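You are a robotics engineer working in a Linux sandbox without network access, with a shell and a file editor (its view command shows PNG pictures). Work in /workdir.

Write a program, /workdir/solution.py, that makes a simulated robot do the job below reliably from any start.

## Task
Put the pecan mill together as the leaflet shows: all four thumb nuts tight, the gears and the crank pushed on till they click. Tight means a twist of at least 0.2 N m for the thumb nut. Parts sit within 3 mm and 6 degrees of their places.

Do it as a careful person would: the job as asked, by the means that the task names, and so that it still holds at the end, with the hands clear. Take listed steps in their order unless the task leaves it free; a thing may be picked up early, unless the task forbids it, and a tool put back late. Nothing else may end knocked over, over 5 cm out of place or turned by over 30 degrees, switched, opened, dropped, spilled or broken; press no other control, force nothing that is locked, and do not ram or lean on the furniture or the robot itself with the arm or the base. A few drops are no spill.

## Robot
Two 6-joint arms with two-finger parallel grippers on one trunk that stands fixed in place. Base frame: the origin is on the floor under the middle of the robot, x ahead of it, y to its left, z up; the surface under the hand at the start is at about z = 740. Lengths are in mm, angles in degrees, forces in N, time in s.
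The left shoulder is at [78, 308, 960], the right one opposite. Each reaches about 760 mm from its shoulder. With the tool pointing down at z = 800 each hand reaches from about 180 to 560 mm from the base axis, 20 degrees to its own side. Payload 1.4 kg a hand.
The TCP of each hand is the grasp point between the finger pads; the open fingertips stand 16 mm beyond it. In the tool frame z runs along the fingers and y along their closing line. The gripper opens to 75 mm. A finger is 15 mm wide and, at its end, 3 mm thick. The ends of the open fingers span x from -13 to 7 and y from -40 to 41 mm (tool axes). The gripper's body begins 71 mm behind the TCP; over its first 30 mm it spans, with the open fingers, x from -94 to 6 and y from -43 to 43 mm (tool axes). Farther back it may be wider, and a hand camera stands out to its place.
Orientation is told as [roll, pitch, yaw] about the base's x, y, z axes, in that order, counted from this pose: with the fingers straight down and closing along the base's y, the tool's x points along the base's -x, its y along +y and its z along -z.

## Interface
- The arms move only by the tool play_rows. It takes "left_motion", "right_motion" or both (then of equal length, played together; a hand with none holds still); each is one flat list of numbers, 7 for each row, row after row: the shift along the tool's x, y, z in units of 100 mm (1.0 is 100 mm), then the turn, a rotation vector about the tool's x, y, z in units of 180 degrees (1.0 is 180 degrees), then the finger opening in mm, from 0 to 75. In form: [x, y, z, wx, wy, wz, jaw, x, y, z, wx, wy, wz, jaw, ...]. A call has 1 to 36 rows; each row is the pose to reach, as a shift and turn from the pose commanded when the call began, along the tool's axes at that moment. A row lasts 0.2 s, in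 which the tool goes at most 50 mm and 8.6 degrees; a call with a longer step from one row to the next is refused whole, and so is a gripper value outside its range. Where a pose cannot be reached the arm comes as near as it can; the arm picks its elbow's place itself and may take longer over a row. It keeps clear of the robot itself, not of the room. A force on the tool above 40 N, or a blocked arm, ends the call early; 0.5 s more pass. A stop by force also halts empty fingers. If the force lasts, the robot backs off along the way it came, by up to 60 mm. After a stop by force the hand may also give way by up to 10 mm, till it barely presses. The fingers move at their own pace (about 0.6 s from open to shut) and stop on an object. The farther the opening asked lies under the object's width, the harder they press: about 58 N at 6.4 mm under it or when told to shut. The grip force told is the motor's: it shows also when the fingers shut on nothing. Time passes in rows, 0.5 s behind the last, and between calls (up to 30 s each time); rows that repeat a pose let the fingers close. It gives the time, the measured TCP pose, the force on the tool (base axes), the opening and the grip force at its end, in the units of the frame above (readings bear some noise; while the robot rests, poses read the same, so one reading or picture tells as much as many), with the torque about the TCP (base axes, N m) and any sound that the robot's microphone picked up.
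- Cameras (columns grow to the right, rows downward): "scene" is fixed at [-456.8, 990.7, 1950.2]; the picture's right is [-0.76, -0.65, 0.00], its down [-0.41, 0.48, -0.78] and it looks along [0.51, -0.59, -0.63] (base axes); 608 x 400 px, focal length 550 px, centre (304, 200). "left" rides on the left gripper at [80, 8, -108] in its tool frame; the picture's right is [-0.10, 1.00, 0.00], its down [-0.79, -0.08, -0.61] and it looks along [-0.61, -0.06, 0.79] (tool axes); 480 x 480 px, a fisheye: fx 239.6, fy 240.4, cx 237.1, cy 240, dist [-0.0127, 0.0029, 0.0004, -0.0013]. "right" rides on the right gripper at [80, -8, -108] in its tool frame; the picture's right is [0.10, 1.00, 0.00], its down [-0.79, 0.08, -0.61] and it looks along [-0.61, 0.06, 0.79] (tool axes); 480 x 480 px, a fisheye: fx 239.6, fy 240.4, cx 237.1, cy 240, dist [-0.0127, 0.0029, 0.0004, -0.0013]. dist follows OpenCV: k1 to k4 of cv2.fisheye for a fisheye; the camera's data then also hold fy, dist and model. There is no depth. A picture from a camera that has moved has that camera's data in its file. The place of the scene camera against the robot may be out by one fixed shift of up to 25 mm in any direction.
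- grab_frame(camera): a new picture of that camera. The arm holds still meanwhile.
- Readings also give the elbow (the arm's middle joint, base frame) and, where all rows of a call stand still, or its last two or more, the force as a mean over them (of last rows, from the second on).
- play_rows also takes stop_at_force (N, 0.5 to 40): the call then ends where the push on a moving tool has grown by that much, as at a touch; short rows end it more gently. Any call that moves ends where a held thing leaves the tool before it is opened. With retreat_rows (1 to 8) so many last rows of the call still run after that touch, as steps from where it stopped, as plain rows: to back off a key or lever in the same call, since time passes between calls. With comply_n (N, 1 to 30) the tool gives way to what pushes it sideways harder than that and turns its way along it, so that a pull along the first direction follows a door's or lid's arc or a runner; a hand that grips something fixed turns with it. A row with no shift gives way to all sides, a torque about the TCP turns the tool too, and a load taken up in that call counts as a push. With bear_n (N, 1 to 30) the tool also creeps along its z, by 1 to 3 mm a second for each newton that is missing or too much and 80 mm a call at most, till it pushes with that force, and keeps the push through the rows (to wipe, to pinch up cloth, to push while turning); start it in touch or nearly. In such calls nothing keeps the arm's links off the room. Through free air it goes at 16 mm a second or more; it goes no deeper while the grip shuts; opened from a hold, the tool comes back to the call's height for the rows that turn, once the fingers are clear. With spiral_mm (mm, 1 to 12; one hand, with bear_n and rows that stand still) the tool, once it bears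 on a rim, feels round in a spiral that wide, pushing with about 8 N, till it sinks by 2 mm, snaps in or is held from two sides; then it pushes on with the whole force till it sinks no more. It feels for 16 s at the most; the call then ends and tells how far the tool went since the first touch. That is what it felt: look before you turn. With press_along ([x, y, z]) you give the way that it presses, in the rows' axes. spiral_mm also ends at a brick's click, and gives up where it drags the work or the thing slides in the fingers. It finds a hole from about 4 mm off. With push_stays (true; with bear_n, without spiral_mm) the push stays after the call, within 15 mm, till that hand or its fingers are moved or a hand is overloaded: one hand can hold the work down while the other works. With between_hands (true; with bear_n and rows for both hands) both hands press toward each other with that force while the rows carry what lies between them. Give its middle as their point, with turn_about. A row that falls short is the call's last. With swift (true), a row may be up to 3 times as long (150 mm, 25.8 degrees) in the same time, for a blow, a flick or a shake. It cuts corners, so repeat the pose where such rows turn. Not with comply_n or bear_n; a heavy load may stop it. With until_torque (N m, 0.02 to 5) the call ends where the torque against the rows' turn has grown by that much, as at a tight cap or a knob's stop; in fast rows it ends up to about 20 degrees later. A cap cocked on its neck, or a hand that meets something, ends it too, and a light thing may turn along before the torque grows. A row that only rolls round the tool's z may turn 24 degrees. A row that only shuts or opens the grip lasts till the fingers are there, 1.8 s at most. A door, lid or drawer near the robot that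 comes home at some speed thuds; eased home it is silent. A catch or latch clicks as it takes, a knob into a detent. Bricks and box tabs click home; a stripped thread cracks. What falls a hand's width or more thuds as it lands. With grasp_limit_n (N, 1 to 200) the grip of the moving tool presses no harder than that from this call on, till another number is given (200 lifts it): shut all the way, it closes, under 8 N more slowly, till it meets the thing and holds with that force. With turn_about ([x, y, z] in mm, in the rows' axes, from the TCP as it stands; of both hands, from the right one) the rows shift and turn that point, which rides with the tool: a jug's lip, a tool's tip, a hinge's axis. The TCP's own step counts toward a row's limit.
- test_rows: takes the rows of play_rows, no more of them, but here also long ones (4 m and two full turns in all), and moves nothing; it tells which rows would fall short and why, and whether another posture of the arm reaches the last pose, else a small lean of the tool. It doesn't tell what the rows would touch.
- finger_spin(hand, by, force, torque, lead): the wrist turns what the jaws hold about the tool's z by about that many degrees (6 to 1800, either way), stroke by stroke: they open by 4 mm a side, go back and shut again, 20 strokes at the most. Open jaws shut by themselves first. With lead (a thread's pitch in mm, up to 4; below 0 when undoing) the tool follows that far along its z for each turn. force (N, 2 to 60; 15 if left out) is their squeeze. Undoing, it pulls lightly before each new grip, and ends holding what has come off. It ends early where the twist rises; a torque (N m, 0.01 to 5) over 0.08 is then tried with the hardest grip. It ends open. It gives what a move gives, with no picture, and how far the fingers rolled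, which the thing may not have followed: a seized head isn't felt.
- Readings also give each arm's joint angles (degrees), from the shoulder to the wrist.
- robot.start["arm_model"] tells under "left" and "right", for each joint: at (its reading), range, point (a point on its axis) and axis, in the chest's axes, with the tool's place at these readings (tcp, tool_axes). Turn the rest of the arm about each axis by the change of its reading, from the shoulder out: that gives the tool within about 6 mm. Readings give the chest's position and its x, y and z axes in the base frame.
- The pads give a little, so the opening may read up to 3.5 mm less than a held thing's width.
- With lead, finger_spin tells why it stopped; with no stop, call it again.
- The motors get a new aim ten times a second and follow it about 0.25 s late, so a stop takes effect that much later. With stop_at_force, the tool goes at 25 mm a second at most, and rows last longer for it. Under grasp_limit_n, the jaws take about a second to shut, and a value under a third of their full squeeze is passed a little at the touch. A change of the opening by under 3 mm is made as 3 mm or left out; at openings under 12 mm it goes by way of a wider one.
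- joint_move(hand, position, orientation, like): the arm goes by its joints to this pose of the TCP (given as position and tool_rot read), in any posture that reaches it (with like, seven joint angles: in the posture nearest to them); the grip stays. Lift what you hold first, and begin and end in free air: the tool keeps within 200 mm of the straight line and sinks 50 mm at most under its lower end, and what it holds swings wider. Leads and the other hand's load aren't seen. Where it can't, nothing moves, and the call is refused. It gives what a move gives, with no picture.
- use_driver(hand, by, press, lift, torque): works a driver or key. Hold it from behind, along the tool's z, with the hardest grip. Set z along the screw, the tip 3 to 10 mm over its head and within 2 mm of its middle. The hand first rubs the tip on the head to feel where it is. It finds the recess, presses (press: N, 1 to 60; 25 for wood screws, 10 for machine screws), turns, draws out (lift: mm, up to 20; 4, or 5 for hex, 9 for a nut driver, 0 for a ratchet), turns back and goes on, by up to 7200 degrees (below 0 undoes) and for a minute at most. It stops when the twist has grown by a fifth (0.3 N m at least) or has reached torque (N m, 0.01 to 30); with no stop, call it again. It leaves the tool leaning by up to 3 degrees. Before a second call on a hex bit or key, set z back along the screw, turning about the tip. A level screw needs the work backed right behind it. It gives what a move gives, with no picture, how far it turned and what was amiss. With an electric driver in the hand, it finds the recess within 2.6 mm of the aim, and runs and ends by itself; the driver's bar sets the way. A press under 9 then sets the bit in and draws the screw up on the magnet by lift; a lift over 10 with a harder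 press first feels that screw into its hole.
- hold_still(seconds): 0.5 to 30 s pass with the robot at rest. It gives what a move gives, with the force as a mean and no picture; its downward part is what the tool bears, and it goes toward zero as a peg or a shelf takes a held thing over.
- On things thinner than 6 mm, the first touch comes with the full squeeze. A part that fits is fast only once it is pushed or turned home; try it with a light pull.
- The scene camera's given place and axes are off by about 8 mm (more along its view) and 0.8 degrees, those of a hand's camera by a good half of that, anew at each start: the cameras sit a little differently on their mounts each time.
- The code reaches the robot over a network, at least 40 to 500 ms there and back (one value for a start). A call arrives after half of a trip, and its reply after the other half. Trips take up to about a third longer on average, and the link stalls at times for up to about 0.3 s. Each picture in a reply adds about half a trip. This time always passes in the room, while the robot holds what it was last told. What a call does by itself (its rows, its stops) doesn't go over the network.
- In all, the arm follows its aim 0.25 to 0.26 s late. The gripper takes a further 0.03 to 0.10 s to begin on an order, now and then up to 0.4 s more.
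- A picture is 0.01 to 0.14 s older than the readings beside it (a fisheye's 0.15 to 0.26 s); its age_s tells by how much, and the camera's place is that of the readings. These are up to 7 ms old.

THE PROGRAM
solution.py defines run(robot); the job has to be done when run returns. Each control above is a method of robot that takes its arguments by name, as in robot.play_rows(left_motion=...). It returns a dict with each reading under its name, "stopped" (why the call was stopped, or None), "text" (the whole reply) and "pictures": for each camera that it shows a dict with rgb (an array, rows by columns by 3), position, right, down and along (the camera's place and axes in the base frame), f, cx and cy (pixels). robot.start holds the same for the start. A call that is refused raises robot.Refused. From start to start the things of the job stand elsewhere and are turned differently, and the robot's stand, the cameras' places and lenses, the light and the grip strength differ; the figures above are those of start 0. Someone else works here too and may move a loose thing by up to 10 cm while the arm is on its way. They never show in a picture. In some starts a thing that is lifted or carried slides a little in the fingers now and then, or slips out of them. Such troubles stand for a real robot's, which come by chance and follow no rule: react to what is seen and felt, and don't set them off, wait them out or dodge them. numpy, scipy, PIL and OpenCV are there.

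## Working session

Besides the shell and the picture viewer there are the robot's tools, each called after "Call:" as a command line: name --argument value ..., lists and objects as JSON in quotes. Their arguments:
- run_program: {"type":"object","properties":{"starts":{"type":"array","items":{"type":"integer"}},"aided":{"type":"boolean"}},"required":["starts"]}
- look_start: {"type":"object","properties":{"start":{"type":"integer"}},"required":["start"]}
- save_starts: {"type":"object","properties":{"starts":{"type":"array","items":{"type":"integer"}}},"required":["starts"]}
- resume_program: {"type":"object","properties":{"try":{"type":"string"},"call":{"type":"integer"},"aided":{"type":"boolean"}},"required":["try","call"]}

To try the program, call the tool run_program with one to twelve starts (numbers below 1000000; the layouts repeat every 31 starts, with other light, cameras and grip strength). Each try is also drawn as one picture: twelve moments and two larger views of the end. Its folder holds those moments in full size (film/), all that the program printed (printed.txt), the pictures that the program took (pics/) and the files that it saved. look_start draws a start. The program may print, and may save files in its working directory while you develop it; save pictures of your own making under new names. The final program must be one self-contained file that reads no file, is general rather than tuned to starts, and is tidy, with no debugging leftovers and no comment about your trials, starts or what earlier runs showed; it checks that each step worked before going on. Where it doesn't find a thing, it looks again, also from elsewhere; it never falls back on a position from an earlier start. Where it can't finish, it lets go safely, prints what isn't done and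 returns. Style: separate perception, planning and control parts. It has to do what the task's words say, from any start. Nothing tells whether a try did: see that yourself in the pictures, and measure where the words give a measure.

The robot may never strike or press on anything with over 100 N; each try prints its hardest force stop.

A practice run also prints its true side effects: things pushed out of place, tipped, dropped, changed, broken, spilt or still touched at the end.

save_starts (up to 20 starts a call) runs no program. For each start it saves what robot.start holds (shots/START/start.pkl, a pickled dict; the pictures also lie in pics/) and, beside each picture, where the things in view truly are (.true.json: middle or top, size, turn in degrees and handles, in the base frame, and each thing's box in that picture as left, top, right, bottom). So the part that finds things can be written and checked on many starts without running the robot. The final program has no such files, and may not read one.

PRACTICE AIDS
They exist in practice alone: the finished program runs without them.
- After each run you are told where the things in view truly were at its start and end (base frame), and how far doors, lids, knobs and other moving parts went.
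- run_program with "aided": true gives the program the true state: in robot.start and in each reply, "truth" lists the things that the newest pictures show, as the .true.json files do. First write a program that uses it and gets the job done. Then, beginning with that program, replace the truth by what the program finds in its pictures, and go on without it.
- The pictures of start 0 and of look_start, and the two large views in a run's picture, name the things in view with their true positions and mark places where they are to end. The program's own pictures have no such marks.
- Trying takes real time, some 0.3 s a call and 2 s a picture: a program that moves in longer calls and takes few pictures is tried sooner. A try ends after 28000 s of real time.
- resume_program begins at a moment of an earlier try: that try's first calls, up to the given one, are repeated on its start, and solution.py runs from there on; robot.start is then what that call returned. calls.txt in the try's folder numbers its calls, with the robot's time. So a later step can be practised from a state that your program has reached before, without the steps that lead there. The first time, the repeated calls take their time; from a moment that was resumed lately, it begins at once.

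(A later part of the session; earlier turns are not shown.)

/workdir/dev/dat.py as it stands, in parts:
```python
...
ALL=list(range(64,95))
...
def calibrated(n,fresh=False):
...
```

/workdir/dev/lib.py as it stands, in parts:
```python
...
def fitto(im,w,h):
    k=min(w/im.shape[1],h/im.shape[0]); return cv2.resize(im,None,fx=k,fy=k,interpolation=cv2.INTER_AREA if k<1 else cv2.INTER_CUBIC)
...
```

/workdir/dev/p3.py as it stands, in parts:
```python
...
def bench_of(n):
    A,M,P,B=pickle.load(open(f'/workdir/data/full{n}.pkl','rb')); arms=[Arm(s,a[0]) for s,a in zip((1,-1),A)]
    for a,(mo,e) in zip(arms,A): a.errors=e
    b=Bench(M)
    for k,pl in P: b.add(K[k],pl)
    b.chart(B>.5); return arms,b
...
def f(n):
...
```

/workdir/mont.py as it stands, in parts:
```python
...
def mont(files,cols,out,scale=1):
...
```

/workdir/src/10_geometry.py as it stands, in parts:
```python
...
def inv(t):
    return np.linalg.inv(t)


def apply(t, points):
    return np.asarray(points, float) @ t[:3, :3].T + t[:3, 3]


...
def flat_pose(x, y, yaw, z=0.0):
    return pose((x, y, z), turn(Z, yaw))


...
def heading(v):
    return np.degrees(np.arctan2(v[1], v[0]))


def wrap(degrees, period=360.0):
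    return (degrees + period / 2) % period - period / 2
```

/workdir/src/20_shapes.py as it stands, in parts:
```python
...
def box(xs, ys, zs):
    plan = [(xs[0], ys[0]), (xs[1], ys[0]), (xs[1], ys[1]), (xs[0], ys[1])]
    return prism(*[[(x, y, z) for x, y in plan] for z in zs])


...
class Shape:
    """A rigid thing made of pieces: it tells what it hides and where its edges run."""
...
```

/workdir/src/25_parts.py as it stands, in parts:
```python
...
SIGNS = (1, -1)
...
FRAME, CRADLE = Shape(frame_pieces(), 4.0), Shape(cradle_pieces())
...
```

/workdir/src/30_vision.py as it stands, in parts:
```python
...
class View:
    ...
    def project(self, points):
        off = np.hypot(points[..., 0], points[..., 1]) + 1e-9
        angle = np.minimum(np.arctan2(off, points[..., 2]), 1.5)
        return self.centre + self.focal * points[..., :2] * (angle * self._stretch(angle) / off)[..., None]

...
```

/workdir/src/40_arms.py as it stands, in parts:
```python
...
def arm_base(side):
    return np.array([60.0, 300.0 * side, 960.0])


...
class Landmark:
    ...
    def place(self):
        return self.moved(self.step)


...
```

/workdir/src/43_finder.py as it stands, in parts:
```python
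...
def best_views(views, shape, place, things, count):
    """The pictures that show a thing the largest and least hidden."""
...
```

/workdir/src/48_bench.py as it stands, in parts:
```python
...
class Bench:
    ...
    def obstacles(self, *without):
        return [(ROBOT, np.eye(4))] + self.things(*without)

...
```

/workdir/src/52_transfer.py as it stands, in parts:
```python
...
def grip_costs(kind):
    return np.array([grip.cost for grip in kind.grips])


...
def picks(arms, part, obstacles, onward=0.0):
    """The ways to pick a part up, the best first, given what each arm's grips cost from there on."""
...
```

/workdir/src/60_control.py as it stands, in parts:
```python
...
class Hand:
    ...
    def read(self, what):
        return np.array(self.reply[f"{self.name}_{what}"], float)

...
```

```bash
cd /workdir; cat dev/e10.py dev/e11.py dev/e9.py dev/e8.py; ls runs | tail -30
```

```text
def run(robot):
    x=restore(robot,'016'); rng=np.random.default_rng(0)
    try:
        p=x.get('hopper'); seat=HOPPER_SEAT; h,g,goal=x.plan(p,seat); x.go(x.L,x.L.park); x.pick(h,p,g); hover=shift(*seat.lead)@goal
        x.go(h,x.cal.mill@shift(z=12)@hover@p.grip,held=p); W=x.servo(h,p,hover)
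        dep=lambda:pose_step(inv(goal)@inv(W)@h.tool@inv(p.grip))
        for k in range(12):
            F,R,tw=[(1,4,1),(2,6,1.5),(3,8,2)][k%3]
            off=flat_pose(*rng.normal(0,1.3,2),rng.normal(0,.5)) if k else np.eye(4)
            x.inhand(h,p)
            h.glide(W@shift(z=32)@off@goal@p.grip,W@shift(z=19)@off@goal@p.grip,pace=2); print(k,(F,R,tw),pose_step(off)[[0,1,5]],'touch',dep())
            for j in range(3):
                x.seek(h,p,W@shift(z=19)@off@goal,Z,F,R,tw=tw,phase=2*j); d=dep(); print('    seek',d,*odd(h))
                if d[2]<17.5: break
            if d[2]<17.5:
                h.glide(W@shift(z=8)@goal@p.grip,pace=2); d=dep(); print('    down',d)
            if k<11: h.glide(W@shift(z=32)@goal@p.grip,pace=2)
        h.glide(W@goal@p.grip,pace=2); h.glide(W@goal@p.grip,force=-2*Z); x.where(h,p,W,goal,'push'); h.load*=0; h.glide(h.tool); x.release(h,p,seat,g.width)
    finally: save(x)
def run(robot):
    x=restore(robot,'021'); W,goal,z,_=pickle.load(open('/workdir/runs/021_start28/nut.pkl','rb')); h=x.L; p=x.get('thumb nut',1)
    def nut(): 
        t=[t for t in truth(robot,'nut') if t['centre'][2]>800]; print('      ',[(t['centre'],t['yaw'],t['foot_top_z']) for t in t])
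    P=h.tool@inv(p.grip); P[:3,:3]=(W@goal)[:3,:3]; P[:2,3]=(P[:2,3]+(W@goal)[:2,3])/2; z0=P[2,3]; tot=0; S=65
    def stroke(jaw,S,z,**o):
        T=lambda a:shift(z=z)@P@spin(Z,a)@p.grip; n=int(S/7.5)+1; A=np.linspace(0,-S,n+1)
        ang=[A[-1],*A[::-1][1:],0,0,*A[1:],A[-1]]; jaws=[34]*(n+2)+[jaw]*(n+2)
        ang=np.array(ang)+5; ang[0]=h.last
        q=h.arm.joints(np.array([T(a) for a in ang])); h.last=ang[-1]; q[0]=h.goal
        h.follow(q,jaw=jaws,**o)
        d=pose_step(inv(T(ang[-1])@inv(p.grip))@h.tool@inv(p.grip)); print(round(h.reply['time']),jaw,'miss',d,'F',h.read('force'),'T',h.read('wrist_torque'),'w',h.width,h.read('gripper_force'),*odd(h)); return d
    h.last=0
    for k in range(60):
        d=stroke(23.5,S,-min(8,tot/360)); tot+=S
        if k%5==0: nut()
        if abs(h.read('wrist_torque')[2])>.15: break
    nut(); pickle.dump((W,goal,z,_),open('nut.pkl','wb')); save(x)
    for jaw in (24.5,24,23.5,23,22,21,20,0):
        stroke(jaw,15,-min(8,tot/360)); nut()
def run(robot):
    x=restore(robot,'019')
    p=x.get('thumb nut',1); seat=NUT_SEATS[2]
    h,g,goal=x.plan(p,seat,ok=lambda g:g.tool[2,2]<-.999); x.go(x.R,x.R.park); x.pick(h,p,g)
    W=x.cal.mill; A=np.arange(-180,180,5.); ok=np.isfinite(strain(h.arm,np.array([W@goal@spin(Z,a)@p.grip for a in A])[:,None],34,x.obs(p))); print(A[ok])
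    a0=A[ok].max()-10; a1=max(A[ok].min()+10,a0-120); goal=goal@spin(Z,a0); a1-=a0; a0=0; hover=shift(*seat.lead)@goal
    x.go(h,x.cal.mill@shift(z=10)@hover@p.grip,held=p); W=x.servo(h,p,hover); x.where(h,p,W,goal,'hover')
    def nut(): 
        t=[t for t in truth(robot,'nut') if t['centre'][2]>800]; print('     nut',[(t['centre'],t['yaw'],t['tilt'],t['foot_top_z']) for t in t])
    for z in (18,15,12,9,6):
        h.glide(W@shift(z=z)@goal@p.grip,pace=2); x.where(h,p,W,goal,z)
    nut(); dz=lambda:(h.tool@inv(p.grip))[2,3]-(W@goal)[2,3]
    x.seek(h,p,W@shift(z=dz())@goal,Z,1.5,4,tw=0); x.where(h,p,W,goal,'seek'); note(h.look(),[],'on'); nut(); z=dz(); pickle.dump((W,goal,z,a1),open('nut.pkl','wb')); save(x)
    for k in range(8):
        P=W@shift(z=z)@goal
        x.stroke(h,p,P,a0,a1,26); x.where(h,p,W,goal,'turned'); nut(); z=dz()
        h.grip(35); P=W@shift(z=z)@goal; x.stroke(h,p,P,a1,a0,35,0); x.where(h,p,W,goal,'back'); h.grip(0); x.where(h,p,W,goal,'shut')
def run(robot):
    x=restore(robot,'012')
    try:
        x.put(x.get('black roller'),ROLLER_SEATS[0],ok=lambda g:g.width>60); x.put(x.get('silver roller'),ROLLER_SEATS[1],ok=lambda g:g.width>60)
        x.put(x.get('blue bearing',0),BLUE_SEATS[1]); 
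    finally: save(x)
027_start68
027_start69
027_start70
027_start71
027_start72
027_start73
027_start74
027_start75
028_start76
028_start77
028_start78
028_start79
028_start80
028_start81
028_start82
028_start83
028_start84
028_start85
028_start86
028_start87
029_start88
029_start89
029_start90
029_start91
029_start92
029_start93
029_start94
030_start93
031_start82
032_start82
```

```bash
cd /workdir; ls runs | head -30 | tr '\n' ' '; grep -l "miss" runs/02[0-3]*/printed.txt; cut -c1-230 runs/022_start28/printed.txt | awk 'NR<6 || NR>34'; cut -c1-250 runs/021_start28/printed.txt | head -40
```

```text
002_start1 004_start14 005_start14 006_start28 007_start28 008_start28 008_start34 009_start28 010_start28 011_start28 012_start28 013_start14 013_start28 014_start28 015_start28 016_start28 017_start28 018_start28 019_start28 020_start28 021_start28 022_start28 023_start28 024_start28 025_start28 026_start62 026_start63 027_start64 027_start65 027_start66 runs/023_start28/printed.txt
   start 611.6 [([416.0, 78.0, 909.0], 151.0, [901.0, 918.0])]
   (1.5, 9, 1, 12) 616.4 [([416.0, 78.0, 909.0], 146.0, [901.0, 918.0])]
   (1.5, 9, 1, 12) 620.0 [([416.0, 78.0, 909.0], 138.0, [901.0, 918.0])]
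   (3, 9, 1, 12) 623.5 [([416.0, 78.0, 909.0], 133.0, [901.0, 918.0])]
   (3, 9, 1, 12) 627.0 [([416.0, 78.0, 909.0], 129.0, [901.0, 918.0])]
plan thumb nut 3.07 left 26 z [-0. -0. -1.] -> [ 0.  0. -1.]
see thumb nut 0.84 77 [ 3.37 -3.17  3.73 -0.04 -0.06  0.  ]
see thumb nut 0.75 77 [-0.05 -1.23 -0.07 -0.08 -0.19  0.  ]
at left 562.1 off [-0.43 -1.03  0.54] dq [ 0.12  0.68  0.63 -0.6   0.06  0.28] F [-0.9 -0.2  0.8] [ 0.03  0.   -0.03] w 40.1 0.2
grip left 563.4 off [-0.88 -0.63  0.06] dq [ 0.09  0.69  0.47 -0.48  0.06  0.25] F [0.23, -0.1, 1.93] [-0.01  0.05 -0.02] w 25.6 58.0
lift left 566.1 off [ 0.76  1.22 -2.07] dq [-0.06 -1.1  -0.44  0.46  0.01 -0.16] F [-0.2  0.5 -0.2] [ 0.    0.05 -0.01] w 25.6 58.3
lifted left 567.5 off [ 0.79  1.08 -1.97] dq [-0.07 -1.11 -0.4   0.44  0.01 -0.17] F [-0.11, 0.25, -1.02] [ 0.02  0.   -0.01] w 25.6 58.3
inhand 0.81 52 [ 0.48 -0.05 -1.03  0.17  0.3  -0.01]
[-140.  -60.  -55.  -50.  -45.  -40.  -35.  -30.  -25.  -20.  -15.  -10.   -5.    0.    5.   10.   15.]
mill left 0.69 265 [-2.29  0.52 -0.11  0.57 -0.13 -0.16]
inhand 0.74 52 [ 0.19 -0.05 -0.4  -0.34  0.47 -0.01]
err [-0.84  1.6   9.57 -0.82 -0.38  0.38]
arrive 0.3627139796876736 [0. 0. 0. 0. 0. 0.]
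mill left 0.74 226 [-1.77  2.64 -0.51  0.55 -0.14  0.08]
inhand 0.72 52 [-0.39  0.05  0.54  0.75  0.53  0.02]
err [ 0.92  1.44  0.03 -0.36 -1.15 -0.47]
arrive 1.1000828939759115 [-0.03  0.13  0.21 -0.21 -0.18  0.09]
  part hover [ 1.05  0.13 25.27 -0.33 -0.05 -0.75]  left 591.6 off [-1.06 -0.08  1.27] dq [ 0.16 -0.63  0.67 -0.78  0.16 -0.24] F [ 1.1 -0.1 -0.1] [-0.01  0.07 -0.02] w 25.6 57.9
  part 18 [ 0.47 -0.03 17.12  0.26 -0.17  0.47]  left 593.0 off [-0.38  0.2  -0.88] dq [-0.14  0.15  0.22 -0.49 -0.39  0.18] F [ 0.4 -0.9  0.2] [ 0.03  0.01 -0.03] w 25.6 58.1
  part 15 [ 0.02  0.96 13.03  0.07  0.18 -0.12]  left 594.3 off [-0.23 -0.9  -1.97] dq [ 0.08  0.84  0.01  0.01  0.24 -0.35] F [-0.2  0.3 -0.1] [0.   0.02 0.01] w 25.6 58.6
  part 12 [-1.07  0.03 12.11  0.2   0.18  0.07]  left 595.6 off [ 0.99 -0.13  0.11] dq [-0.15  0.78  0.56 -0.44 -0.09  0.12] F [0.1 0.  0.8] [ 0.    0.   -0.03] w 25.6 57.9
  part 9 [-0.32  2.33  8.36  0.26  0.13  0.17]  left 596.9 off [-0.12 -2.25 -0.64] dq [-0.02  0.77  0.39 -0.28  0.42 -0.3 ] F [1.6 0.6 3.2] [ 0.11  0.22 -0.03] w 25.8 58.6
  part 6 [-1.15  0.38  8.34  0.28  0.15  0.39]  left 598.1 off [ 1.01 -0.46  2.34] dq [-0.16  0.86  0.94 -0.89  0.44 -0.67] F [ 1.  -0.7  5.8] [ 0.21  0.52 -0.03] w 25.8 57.8
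     nut [([416.0, 78.0, 909.0], 171.0, 0, [901.0, 918.0])]
  part seek [ 0.4   1.8   7.83  0.45 -0.22  0.17]  left 605.9 off [-0.59 -1.55 -0.53] dq [ 0.15  1.09 -0.    0.46  1.11  0.31] F [-2.6  1.4  1.1] [-0.13 -0.19  0.  ] w 25.8 57.9
     nut [([416.0, 78.0, 909.0], 171.0, 0, [901.0, 918.0])]
  part turned [ -13.02   -0.46    7.02   -0.01    3.61 -106.56]  left 610.9 off [12.47 -0.59 -0.73] dq [  2.91   1.06   1.04   2.53   2.2  -11.06] F [2.  3.3 1.2] [-1.37  0.14  2.02] w 25.8 57.4
     nut [([432.0, 77.0, 909.0], 64.0, 0, [901.0, 918.0])]
  part back [-9.3  18.3  12.72  3.66  2.7  -1.14]  left 616.7 off [  5.17 -18.04   5.56] dq [-0.62 -0.29  0.48  2.71  3.02  0.73] F [ 0.9 -2.7  0.2] [-0.08 -0.04 -0.07] w 35.0 0.4
  part shut [-15.43  20.71  14.3    4.24   3.95  -0.56]  left 618.0 off [ 10.32 -21.17   7.13] dq [-0.64 -0.24  0.55  4.01  3.21  0.09] F [1.33, -3.66, 1.85] [-0.03 -0.04 -0.01] w 0.0 44.5
  part turned [   7.24   -4.15   10.87    1.     -1.4  -119.59]  left 622.5 off [-5.96  5.04  3.7 ] dq [ 0.35  1.63  0.25 -1.46  0.2  -0.61] F [ 1.1 -0.3  4.3] [-0.04 -0.02  0.03] w 0.0 44.3
     nut [([435.0, 76.0, 909.0], 24.0, 0, [901.0, 918.0])]
  part back [-3.03 18.06 15.61  3.66  1.09 -1.41]  left 628.5 off [ -0.34 -16.82   4.72] dq [-0.63 -0.58  0.78  1.11  3.46  1.02] F [ 0.5 -3.3  1.5] [-0.01 -0.04 -0.07] w 35.0 0.1
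  part shut [-2.84  4.73 12.89  0.92  1.25 -0.27]  left 629.7 off [ 1.55 -4.72  2.07] dq [-0.08 -0.05 -0.02  0.81  0.77  0.52] F [1.22, -1.57, 0.79] [ 0.01 -0.01 -0.05] w 0.0 44.1
  part turned [   4.25  -19.29    9.38   -0.9    -4.4  -119.36]  left 634.2 off [-0.58 18.3  -1.56] dq [ 1.14  1.27 -0.65 -1.2  -2.59 -0.13] F [-1.   3.5  1.4] [-0.05  0.    0.05] w 0.0 44.3
     nut [([435.0, 76.0, 909.0], -8.0, 0, [900.0, 917.0])]
  part back [-3.2  19.52 14.3   3.94  1.1  -1.53]  left 640.2 off [ -0.41 -18.19   4.88] dq [-0.69 -0.65  0.86  1.19  3.73  1.07] F [ 0.9 -3.5  2.1] [-0.04 -0.04 -0.1 ] w 35.0 0.0
  part shut [-2.66  5.88  9.82  0.7   0.98 -0.08]  left 641.5 off [ 1.27 -5.92  0.49] dq [-0.32 -0.42  0.23  0.62  0.62  0.1 ] F [1.29, -1.53, 0.76] [-0.02 -0.04 -0.05] w 0.0 44.5
  part turned [   3.18  -22.01    7.85   -0.95   -5.06 -119.27]  left 646.0 off [ 1.01 20.59 -1.63] dq [ 1.37  0.61  0.4  -1.98 -2.98 -0.01] F [2.5 2.8 3. ] [-0.05 -0.05  0.03] w 0.0 44.6
     nut [([435.0, 76.0, 909.0], -13.0, 0, [900.0, 917.0])]
```

```bash
cd /workdir; cut -c1-200 runs/022_start28/printed.txt; cut -c1-190 runs/023_start28/printed.txt | awk 'NR<8 || NR>32'; tail -30 runs/021_start28/printed.txt | cut -c1-200 | grep -v "part back\|part shut"
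```

```text
   start 611.6 [([416.0, 78.0, 909.0], 151.0, [901.0, 918.0])]
   (1.5, 9, 1, 12) 616.4 [([416.0, 78.0, 909.0], 146.0, [901.0, 918.0])]
   (1.5, 9, 1, 12) 620.0 [([416.0, 78.0, 909.0], 138.0, [901.0, 918.0])]
   (3, 9, 1, 12) 623.5 [([416.0, 78.0, 909.0], 133.0, [901.0, 918.0])]
   (3, 9, 1, 12) 627.0 [([416.0, 78.0, 909.0], 129.0, [901.0, 918.0])]
   (3, 13, 1, 12) 630.5 [([416.0, 78.0, 909.0], 117.0, [901.0, 918.0])]
   (3, 13, 1, 12) 634.1 [([416.0, 78.0, 909.0], 103.0, [901.0, 918.0])]
   (3, 12, 1, 8) 636.8 [([416.0, 78.0, 909.0], 88.0, [901.0, 918.0])]
   (3, 12, 2, 8) 641.1 [([416.0, 78.0, 909.0], 67.0, [901.0, 918.0])]
   (2, 12, 2, 8) 645.6 [([416.0, 78.0, 909.0], 41.0, [901.0, 918.0])]
   (4, 12, 2, 8) 650.0 [([416.0, 78.0, 909.0], 29.0, [901.0, 918.0])]
   (3, 12, 2, 6) 653.5 [([416.0, 78.0, 909.0], 20.0, [901.0, 918.0])]
616 23.5 miss [ 0.3   0.47 -2.36  0.48 -0.06  0.54] F [-0.9 -0.4  0.6] T [0.09 0.02 0.03] w 26.0 22.7
       [([416.0, 78.0, 909.0], 106.0, [901.0, 918.0])]
622 23.5 miss [ 0.42 -0.52 -2.04  0.06  0.08  0.44] F [-0.6 -0.4  0. ] T [ 0.08 -0.02  0.  ] w 24.5 8.9
628 23.5 miss [ 0.64  0.61 -1.46  0.6  -0.18  0.24] F [-2.6  1.2 -0.1] T [-0.01 -0.07  0.06] w 26.0 22.7
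634 23.5 miss [ 0.96 -0.35 -1.64  0.05  0.12  0.64] F [-2.2  0.3  0. ] T [ 0.07 -0.03 -0.02] w 24.9 10.9
640 23.5 miss [ 0.41  0.53 -1.64  0.37 -0.22  0.14] F [-2.7  0.   0.4] T [-0.02 -0.05  0.06] w 25.8 21.7
645 23.5 miss [ 0.17 -0.79 -1.65 -0.18  0.23  0.53] F [ 0.4 -1.2  1.9] T [0.19 0.09 0.04] w 25.5 15.8
768 23.5 miss [ 0.37  0.42 -1.58  0.36  0.08  0.35] F [-1.5  0.6 -0.1] T [0.08 0.03 0.06] w 26.0 22.6
774 23.5 miss [ 0.63  0.26 -3.    0.34 -0.04  0.56] F [-1.5  1.   0.8] T [ 0.07 -0.02  0.09] w 24.7 8.8
780 23.5 miss [ 0.24  0.35 -2.21  0.2   0.1   0.51] F [-1.7  1.6 -0.3] T [0.11 0.04 0.07] w 26.0 22.6
786 23.5 miss [ 0.89 -0.03 -2.85  0.28 -0.25  0.32] F [-3.3  2.3 -0.3] T [-0.03 -0.1   0.04] w 25.3 15.6
792 23.5 miss [ 0.3  -1.77 -2.67 -0.43  0.08  0.43] F [-1.8  0.9 -0.2] T [0.1  0.03 0.07] w 24.9 13.3
       [([416.0, 78.0, 904.0], -9.0, [895.0, 912.0])]
798 23.5 miss [ 0.19 -0.52 -1.83  0.02  0.01  0.61] F [-1.2  1.3 -0.4] T [0.09 0.08 0.06] w 26.0 22.0
804 23.5 miss [ 0.35  0.57 -2.2   0.2   0.14  0.55] F [-1.4 -0.5 -0.2] T [0.15 0.08 0.04] w 24.5 8.3
810 23.5 miss [ 0.46  1.3  -2.69  0.4   0.04  0.54] F [-0.6  0.1 -0.3] T [0.14 0.14 0.06] w 25.5 18.6
816 23.5 miss [ 0.32 -6.6  -1.79 -1.12  0.11  0.41] F [-1.7  1.5  0.3] T [ 0.01 -0.04 -0.04] w 23.8 0.9 stopped in row 23 (left hand): the held thing left the tool; the commanded pose is now
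820 23.5 miss [ 2.38 -7.11 -1.48 -1.04 -0.24 14.11] F [-1.4  1.4 -1. ] T [ 0.01 -0.06  0.04] w 23.0 1.3 stopped in row 20 (left hand): the held thing left the tool; the commanded pose is now
       [([416.0, 78.0, 903.0], 161.0, [895.0, 912.0])]
826 23.5 miss [ 2.44 -7.28 -1.59 -1.14 -0.24 13.81] F [-1.9  1.2 -0.8] T [ 0.01 -0.04  0.  ] w 22.8 1.6 stopped in row 21 (left hand): the held thing left the tool; the commanded pose is now
831 23.5 miss [ 2.18 -6.39 -0.55 -1.33 -0.24 13.31] F [-2.2  2.1 -0.9] T [ 0.02 -0.05  0.03] w 23.8 1.5 stopped in row 21 (left hand): the held thing left the tool; the commanded pose is now
837 23.5 miss [ 2.37 -8.96 -0.55 -1.61  0.01 12.8 ] F [ 0.4 -1.7 -0.5] T [0.04 0.01 0.01] w 22.6 1.0 stopped in row 21 (left hand): the held thing left the tool; the commanded pose is now th
842 23.5 miss [ 2.18 -7.49 -1.08 -1.38  0.1  12.01] F [1.  0.4 0. ] T [0.05 0.02 0.05] w 22.6 1.4 stopped in row 21 (left hand): the held thing left the tool; the commanded pose is now the m
847 23.5 miss [ 2.49 -7.61 -1.5  -1.08 -0.11 13.51] F [-1.6  2.8 -1.5] T [ 0.05 -0.01  0.03] w 22.8 0.6 stopped in row 21 (left hand): the held thing left the tool; the commanded pose is now
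       [([416.0, 78.0, 903.0], 158.0, [895.0, 912.0])]
853 23.5 miss [ 1.87 -6.   -0.91 -1.37 -0.29 11.2 ] F [-1.6  1.7 -1.2] T [-0.01  0.01 -0.05] w 22.8 15.4 stopped in row 21 (left hand): the held thing left the tool; the commanded pose is no
858 23.5 miss [ 3.02 -7.73 -0.44 -1.41 -0.06 19.05] F [1.8 0.9 0.2] T [0.   0.01 0.02] w 23.2 0.4 stopped in row 20 (left hand): the held thing left the tool; the commanded pose is now the m
864 23.5 miss [ 2.81 -9.17 -1.52 -1.59 -0.1  16.5 ] F [ 0.6 -1.3  0.1] T [ 0.04 -0.01 -0.02] w 22.6 0.6 stopped in row 21 (left hand): the held thing left the tool; the commanded pose is now
869 23.5 miss [ 1.34 -6.7  -0.74 -1.08  0.26  6.41] F [ 1.5  0.3 -0.7] T [ 0.03 -0.01  0.05] w 23.2 1.6 stopped in row 23 (left hand): the held thing left the tool; the commanded pose is now
874 23.5 miss [ 3.51 -6.85 -1.08 -1.17 -0.27 19.11] F [-0.1  1.5 -2.1] T [0.05 0.05 0.02] w 23.4 0.5 stopped in row 19 (left hand): the held thing left the tool; the commanded pose is now th
       [([415.0, 78.0, 903.0], 152.0, [895.0, 912.0])]
880 23.5 miss [ 3.1  -9.61 -1.42 -1.69 -0.11 16.6 ] F [ 0.3 -0.3  0.8] T [-0.05 -0.04 -0.01] w 22.4 0.0 stopped in row 21 (left hand): the held thing left the tool; the commanded pose is now
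887 23.5 miss [ 1.03 -8.71 -0.99 -1.47 -0.03  6.1 ] F [ 0.8 -0.7 -0.3] T [ 0.01 -0.02  0.01] w 22.6 0.1 stopped in row 23 (left hand): the held thing left the tool; the commanded pose is now
892 23.5 miss [ 1.44 -8.08 -0.68 -1.67 -0.18  6.66] F [ 0.6 -0.1  0.3] T [ 0.02 -0.02 -0.02] w 23.2 0.4 stopped in row 21 (left hand): the held thing left the tool; the commanded pose is now
898 23.5 miss [ 2.4  -8.79 -0.78 -1.45  0.05 13.31] F [ 0.6 -0.2  0.9] T [ 0.04  0.01 -0.03] w 23.2 0.2 stopped in row 20 (left hand): the held thing left the tool; the commanded pose is now
903 23.5 miss [ 2.82 -6.81 -1.45 -0.7  -0.15 13.62] F [-1.9  2.6 -0.4] T [ 0.05 -0.06  0.  ] w 22.6 0.0 stopped in row 21 (left hand): the held thing left the tool; the commanded pose is now
       [([415.0, 77.0, 903.0], 150.0, [895.0, 912.0])]
908 23.5 miss [ 2.99 -6.14 -0.71 -1.32 -0.43 14.8 ] F [ 0.6  1.2 -0.7] T [0.02 0.01 0.02] w 23.9 1.0 stopped in row 21 (left hand): the held thing left the tool; the commanded pose is now th
915 23.5 miss [ 3.48 -7.76 -1.23 -1.53 -0.14 16.7 ] F [-0.6  1.  -0.5] T [0.02 0.   0.  ] w 23.8 0.1 stopped in row 21 (left hand): the held thing left the tool; the commanded pose is now th
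920 23.5 miss [ 1.07 -5.82 -1.27 -1.02 -0.01  2.81] F [-1.4  2.6 -0.5] T [-0.01  0.01  0.01] w 22.8 2.2 stopped in row 23 (left hand): the held thing left the tool; the commanded pose is now
926 23.5 miss [ 2.61 -5.64 -1.1  -1.06 -0.28 11.01] F [-0.2  3.1  0.6] T [0.02 0.   0.  ] w 23.6 0.8 stopped in row 20 (left hand): the held thing left the tool; the commanded pose is now th
931 23.5 miss [ 3.97 -6.29 -1.34 -0.94 -0.45 19.11] F [-0.2  2.4 -1. ] T [0.02 0.03 0.03] w 22.6 0.3 stopped in row 20 (left hand): the held thing left the tool; the commanded pose is now th
       [([414.0, 77.0, 903.0], 150.0, [895.0, 912.0])]
937 23.5 miss [ 3.37 -8.4  -0.86 -1.55 -0.22 17.2 ] F [ 0.1 -0.4  0.1] T [0.   0.01 0.03] w 22.4 0.0 stopped in row 21 (left hand): the held thing left the tool; the commanded pose is now th
942 23.5 miss [ 2.04 -6.02 -1.63 -0.99 -0.08  7.61] F [-1.4  1.6 -1.2] T [ 0.01 -0.01  0.02] w 22.6 1.4 stopped in row 23 (left hand): the held thing left the tool; the commanded pose is now
948 23.5 miss [ 1.06 -6.69 -1.04 -1.29  0.22  3.61] F [-0.5  0.3 -0.3] T [ 0.04 -0.01 -0.04] w 23.4 0.4 stopped in row 21 (left hand): the held thing left the tool; the commanded pose is now
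953 23.5 miss [ 3.11 -6.35 -2.05 -0.77 -0.23 15.11] F [-1.3  0.7 -0.9] T [ 0.04  0.   -0.01] w 22.4 0.7 stopped in row 20 (left hand): the held thing left the tool; the commanded pose is now
       [([414.0, 77.0, 903.0], 150.0, [895.0, 912.0])]
957 24.5 miss [ 2.15 -1.87 -1.85 -0.18 -0.68  0.84] F [-2.3  0.7  0.5] T [0.01 0.03 0.12] w 25.8 7.6
       [([414.0, 77.0, 903.0], 150.0, [895.0, 912.0])]
961 24 miss [ 2.58 -2.81 -1.14 -0.18 -0.71  1.14] F [-1.   1.1  0. ] T [0.05 0.08 0.15] w 25.5 9.1
       [([414.0, 77.0, 903.0], 150.0, [895.0, 912.0])]
965 23.5 miss [ 2.03 -1.76 -0.75  0.01 -0.74  1.45] F [-1.5  0.   0.2] T [0.05 0.06 0.22] w 25.5 16.3
       [([414.0, 77.0, 903.0], 149.0, [895.0, 912.0])]
968 23 miss [ 2.23 -1.51 -0.67 -0.   -0.95  1.94] F [-0.4  0.1 -0.2] T [0.16 0.14 0.21] w 25.3 20.2
       [([414.0, 77.0, 903.0], 149.0, [895.0, 912.0])]
972 22 miss [ 2.16 -1.8  -1.28  0.09 -0.75  2.25] F [-0.8  1.3 -0.4] T [0.01 0.16 0.31] w 24.9 25.3
       [([414.0, 77.0, 903.0], 148.0, [895.0, 912.0])]
975 21 miss [ 2.35 -1.16 -0.77  0.27 -1.05  2.75] F [-2.  -1.2 -0.2] T [0.13 0.25 0.42] w 24.3 28.9
       [([414.0, 77.0, 903.0], 143.0, [895.0, 912.0])]
978 20 miss [ 1.99 -1.52 -1.28  0.07 -1.06  2.84] F [ 0.  -0.5 -0.1] T [0.19 0.12 0.39] w 24.3 31.3
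       [([414.0, 77.0, 903.0], 143.0, [895.0, 912.0])]
982 0 miss [ 2.07 -0.95 -0.97  0.07 -1.06  3.24] F [-1.  -0.2  0.2] T [0.18 0.37 0.4 ] w 23.8 58.1
       [([414.0, 77.0, 903.0], 141.0, [895.0, 912.0])]
  part turned [   7.24   -4.15   10.87    1.     -1.4  -119.59]  left 622.5 off [-5.96  5.04  3.7 ] dq [ 0.35  1.63  0.25 -1.46  0.2  -0.61] F [ 1.1 -0.3  4.3] [-0.04 -0.02  0.03] w 0.0 44.3
     nut [([435.0, 76.0, 909.0], 24.0, 0, [901.0, 918.0])]
  part turned [   4.25  -19.29    9.38   -0.9    -4.4  -119.36]  left 634.2 off [-0.58 18.3  -1.56] dq [ 1.14  1.27 -0.65 -1.2  -2.59 -0.13] F [-1.   3.5  1.4] [-0.05  0.    0.05] w 0.0 44.3
     nut [([435.0, 76.0, 909.0], -8.0, 0, [900.0, 917.0])]
  part turned [   3.18  -22.01    7.85   -0.95   -5.06 -119.27]  left 646.0 off [ 1.01 20.59 -1.63] dq [ 1.37  0.61  0.4  -1.98 -2.98 -0.01] F [2.5 2.8 3. ] [-0.05 -0.05  0.03] w 0.0 44.6
     nut [([435.0, 76.0, 909.0], -13.0, 0, [900.0, 917.0])]
  part turned [   6.85   -4.32   10.89    0.99   -1.35 -119.78]  left 657.8 off [-5.55  5.15  3.01] dq [ 0.37  1.61  0.14 -1.29  0.21 -0.4 ] F [-1.5  0.8  3.5] [-0.05 -0.04  0.05] w 0.0 42.8
     nut [([435.0, 76.0, 909.0], -39.0, 0, [900.0, 917.0])]
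  part turned [   4.88  -18.23    9.13   -0.35   -4.42 -119.35]  left 669.7 off [-1.22 17.42 -1.85] dq [ 1.13  0.87 -0.05 -1.69 -2.25 -0.14] F [0.6 2.9 3.7] [-0.04 -0.04  0.04] w 0.0 43.9
     nut [([435.0, 76.0, 909.0], -92.0, 0, [900.0, 917.0])]
  part turned [   4.42  -21.03    7.79   -0.61   -4.73 -119.26]  left 681.9 off [-0.31 19.98 -1.43] dq [ 1.36  0.95 -0.13 -1.76 -2.59 -0.02] F [0.2 3.5 2. ] [-0.03 -0.06  0.07] w 0.0 44.2
     nut [([435.0, 76.0, 909.0], -103.0, 0, [900.0, 917.0])]
  part turned [   7.22   -5.52   11.05    0.98   -1.86 -119.59]  left 694.2 off [-5.65  6.25  3.23] dq [ 0.41  1.35  0.56 -1.79 -0.05 -0.56] F [-1.1  0.8  4.9] [ 0.   -0.04  0.04] w 0.0 44.0
     nut [([435.0, 76.0, 909.0], -139.0, 0, [900.0, 917.0])]
```

```bash
cd /workdir; cat > /tmp/r.py <<'E'
exec(open('/workdir/dev/dat.py').read())
ims=[]
for n in (65,67,70,76,77,79):
    d,V,cal,m=calibrated(n); r=[t for t in d['things'] if 'rack' in t['name']][0]; print(n,r)
    P=flat_pose(*r['centre'][:2],r['yaw'],740); S=Shape([box((-45,45),(-91,91),(0,14))])
    v=best_views(V,S,P,[(FRAME,m.place)],1)[0]; px=v.project(apply(inv(v.camera)@P,S.corners)); lo=np.maximum(px.min(0)-25,0).astype(int); hi=(px.max(0)+25).astype(int)
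    ims.append(fitto(np.ascontiguousarray(v.rgb[lo[1]:hi[1],lo[0]:hi[0],::-1]),500,500))
mont(ims,3,'/workdir/v/a.jpg')
E
python3 /tmp/r.py
```

```text
Traceback (most recent call last):
  File "/tmp/r.py", line 4, in <module>
    d,V,cal,m=calibrated(n); r=[t for t in d['things'] if 'rack' in t['name']][0]; print(n,r)
                               ~~~~~~~~~~~~~~~~~~~~~~~~~~~~~~~~~~~~~~~~~~~~~~~^^^
IndexError: list index out of range
```

View /workdir/v/a.jpg

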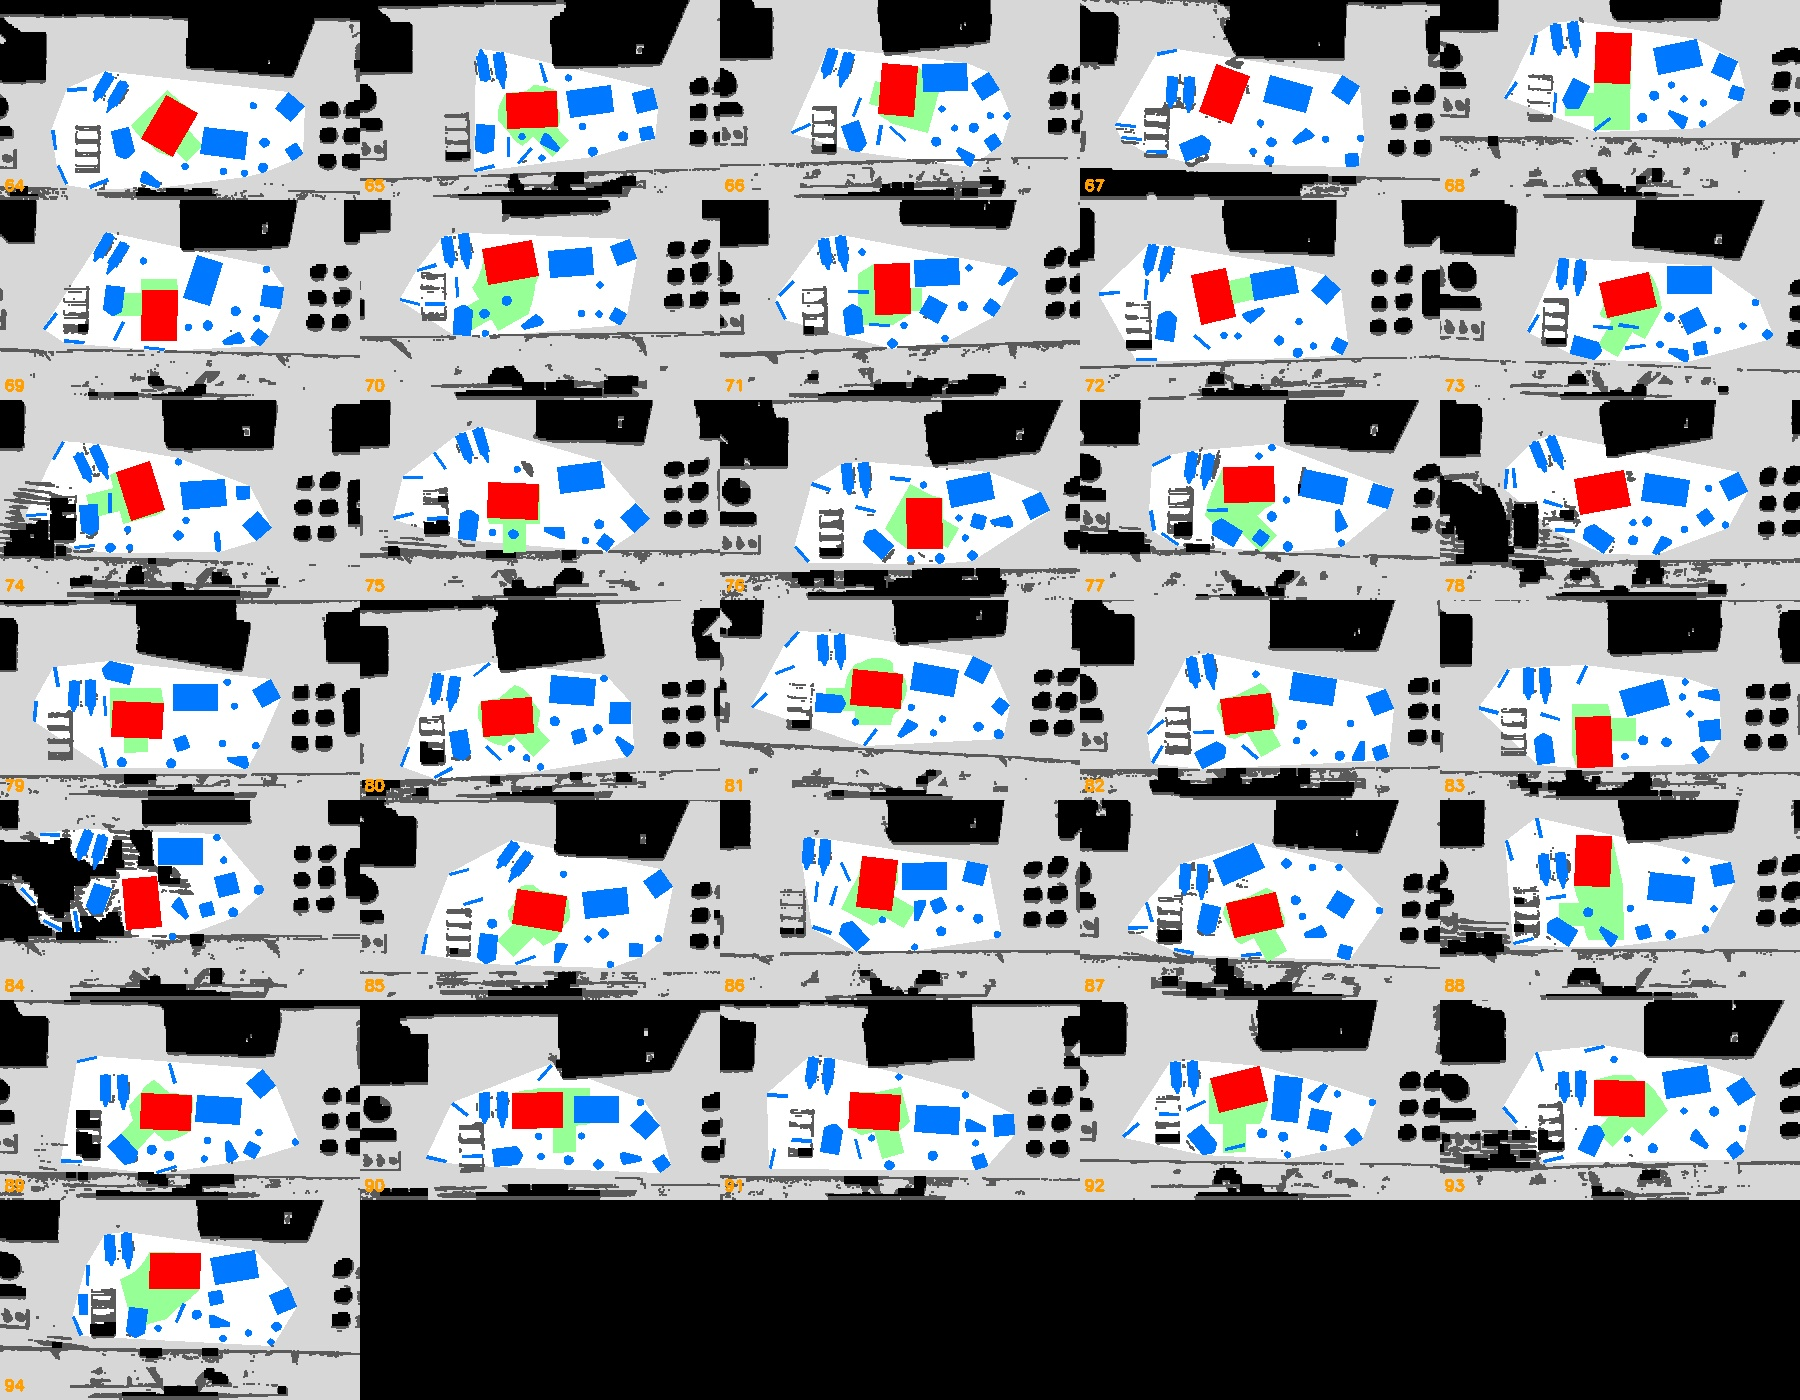

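```bash
cd /workdir; cat > /tmp/r.py <<'E'
exec(open('/workdir/dev/p3.py').read().split('def f(n)')[0])
for n in ALL:
    arms,b=bench_of(n); out=f'{n}'
    for p in b.loose:
        c=apply(p.place,p.kind.shape.centre); 
        ds=[np.linalg.norm((c-arm_base(s))[:2]) for s in SIGNS]; s=SIGNS[int(np.argmin(ds))]; d=min(ds)
        if not picks(arms,p,b.obstacles(p),grip_costs(p.kind)):
            free=bool(picks(arms,p,b.obstacles()[:1],grip_costs(p.kind)))
            out+=f' | {p.kind.name} r{d:.0f} a{wrap(heading(p.place[:3,1])-heading(c-arm_base(s)),180):.0f} at {c[:2].round()} {"blocked" if free else ""}'
    print(out)
E
python3 /tmp/r.py
```

```text
64 | crank r221 a-49 at [181. 114.] blocked | white bearing r106 a9 at [164. 321.] 
65 | blue bearing r616 a79 at [606. -15.] blocked
66
67 | white bearing r633 a4 at [689. 370.] 
68 | silver roller r691 a17 at [741. 180.] blocked
69
70 | white bearing r588 a1 at [628. 451.] 
71
72
73
74 | thumb nut r661 a-62 at [650.   3.] blocked
75 | silver roller r660 a23 at [716. 228.] blocked | thumb nut r600 a-61 at [621.  88.] blocked
76
77 | thumb nut r694 a68 at [707. -50.] blocked | white bearing r601 a19 at [654. 393.]  | thumb nut r682 a-62 at [674.   2.] blocked
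78
79
80
81 | blue bearing r693 a38 at [741. 429.]  | white bearing r579 a5 at [617. 458.] 
82
83
84 | blue bearing r732 a-20 at [759. 518.]  | silver roller r631 a-18 at [690. 324.] blocked | thumb nut r705 a71 at [ 748. -149.] 
85 | white bearing r550 a13 at [610. 321.] 
86 | blue bearing r557 a-55 at [611. 216.] blocked
87
88 | blue bearing r726 a-80 at [786. 322.] 
89 | blue bearing r605 a5 at [661. 370.]  | blue bearing r607 a-48 at [603.  29.] blocked
90 | blue bearing r613 a19 at [606. -21.] blocked
91
92
93 | blue bearing r673 a31 at [703. 100.]  | thumb nut r661 a-61 at [660.  22.] blocked
94 | blue bearing r429 a-21 at [480. 385.] 
```

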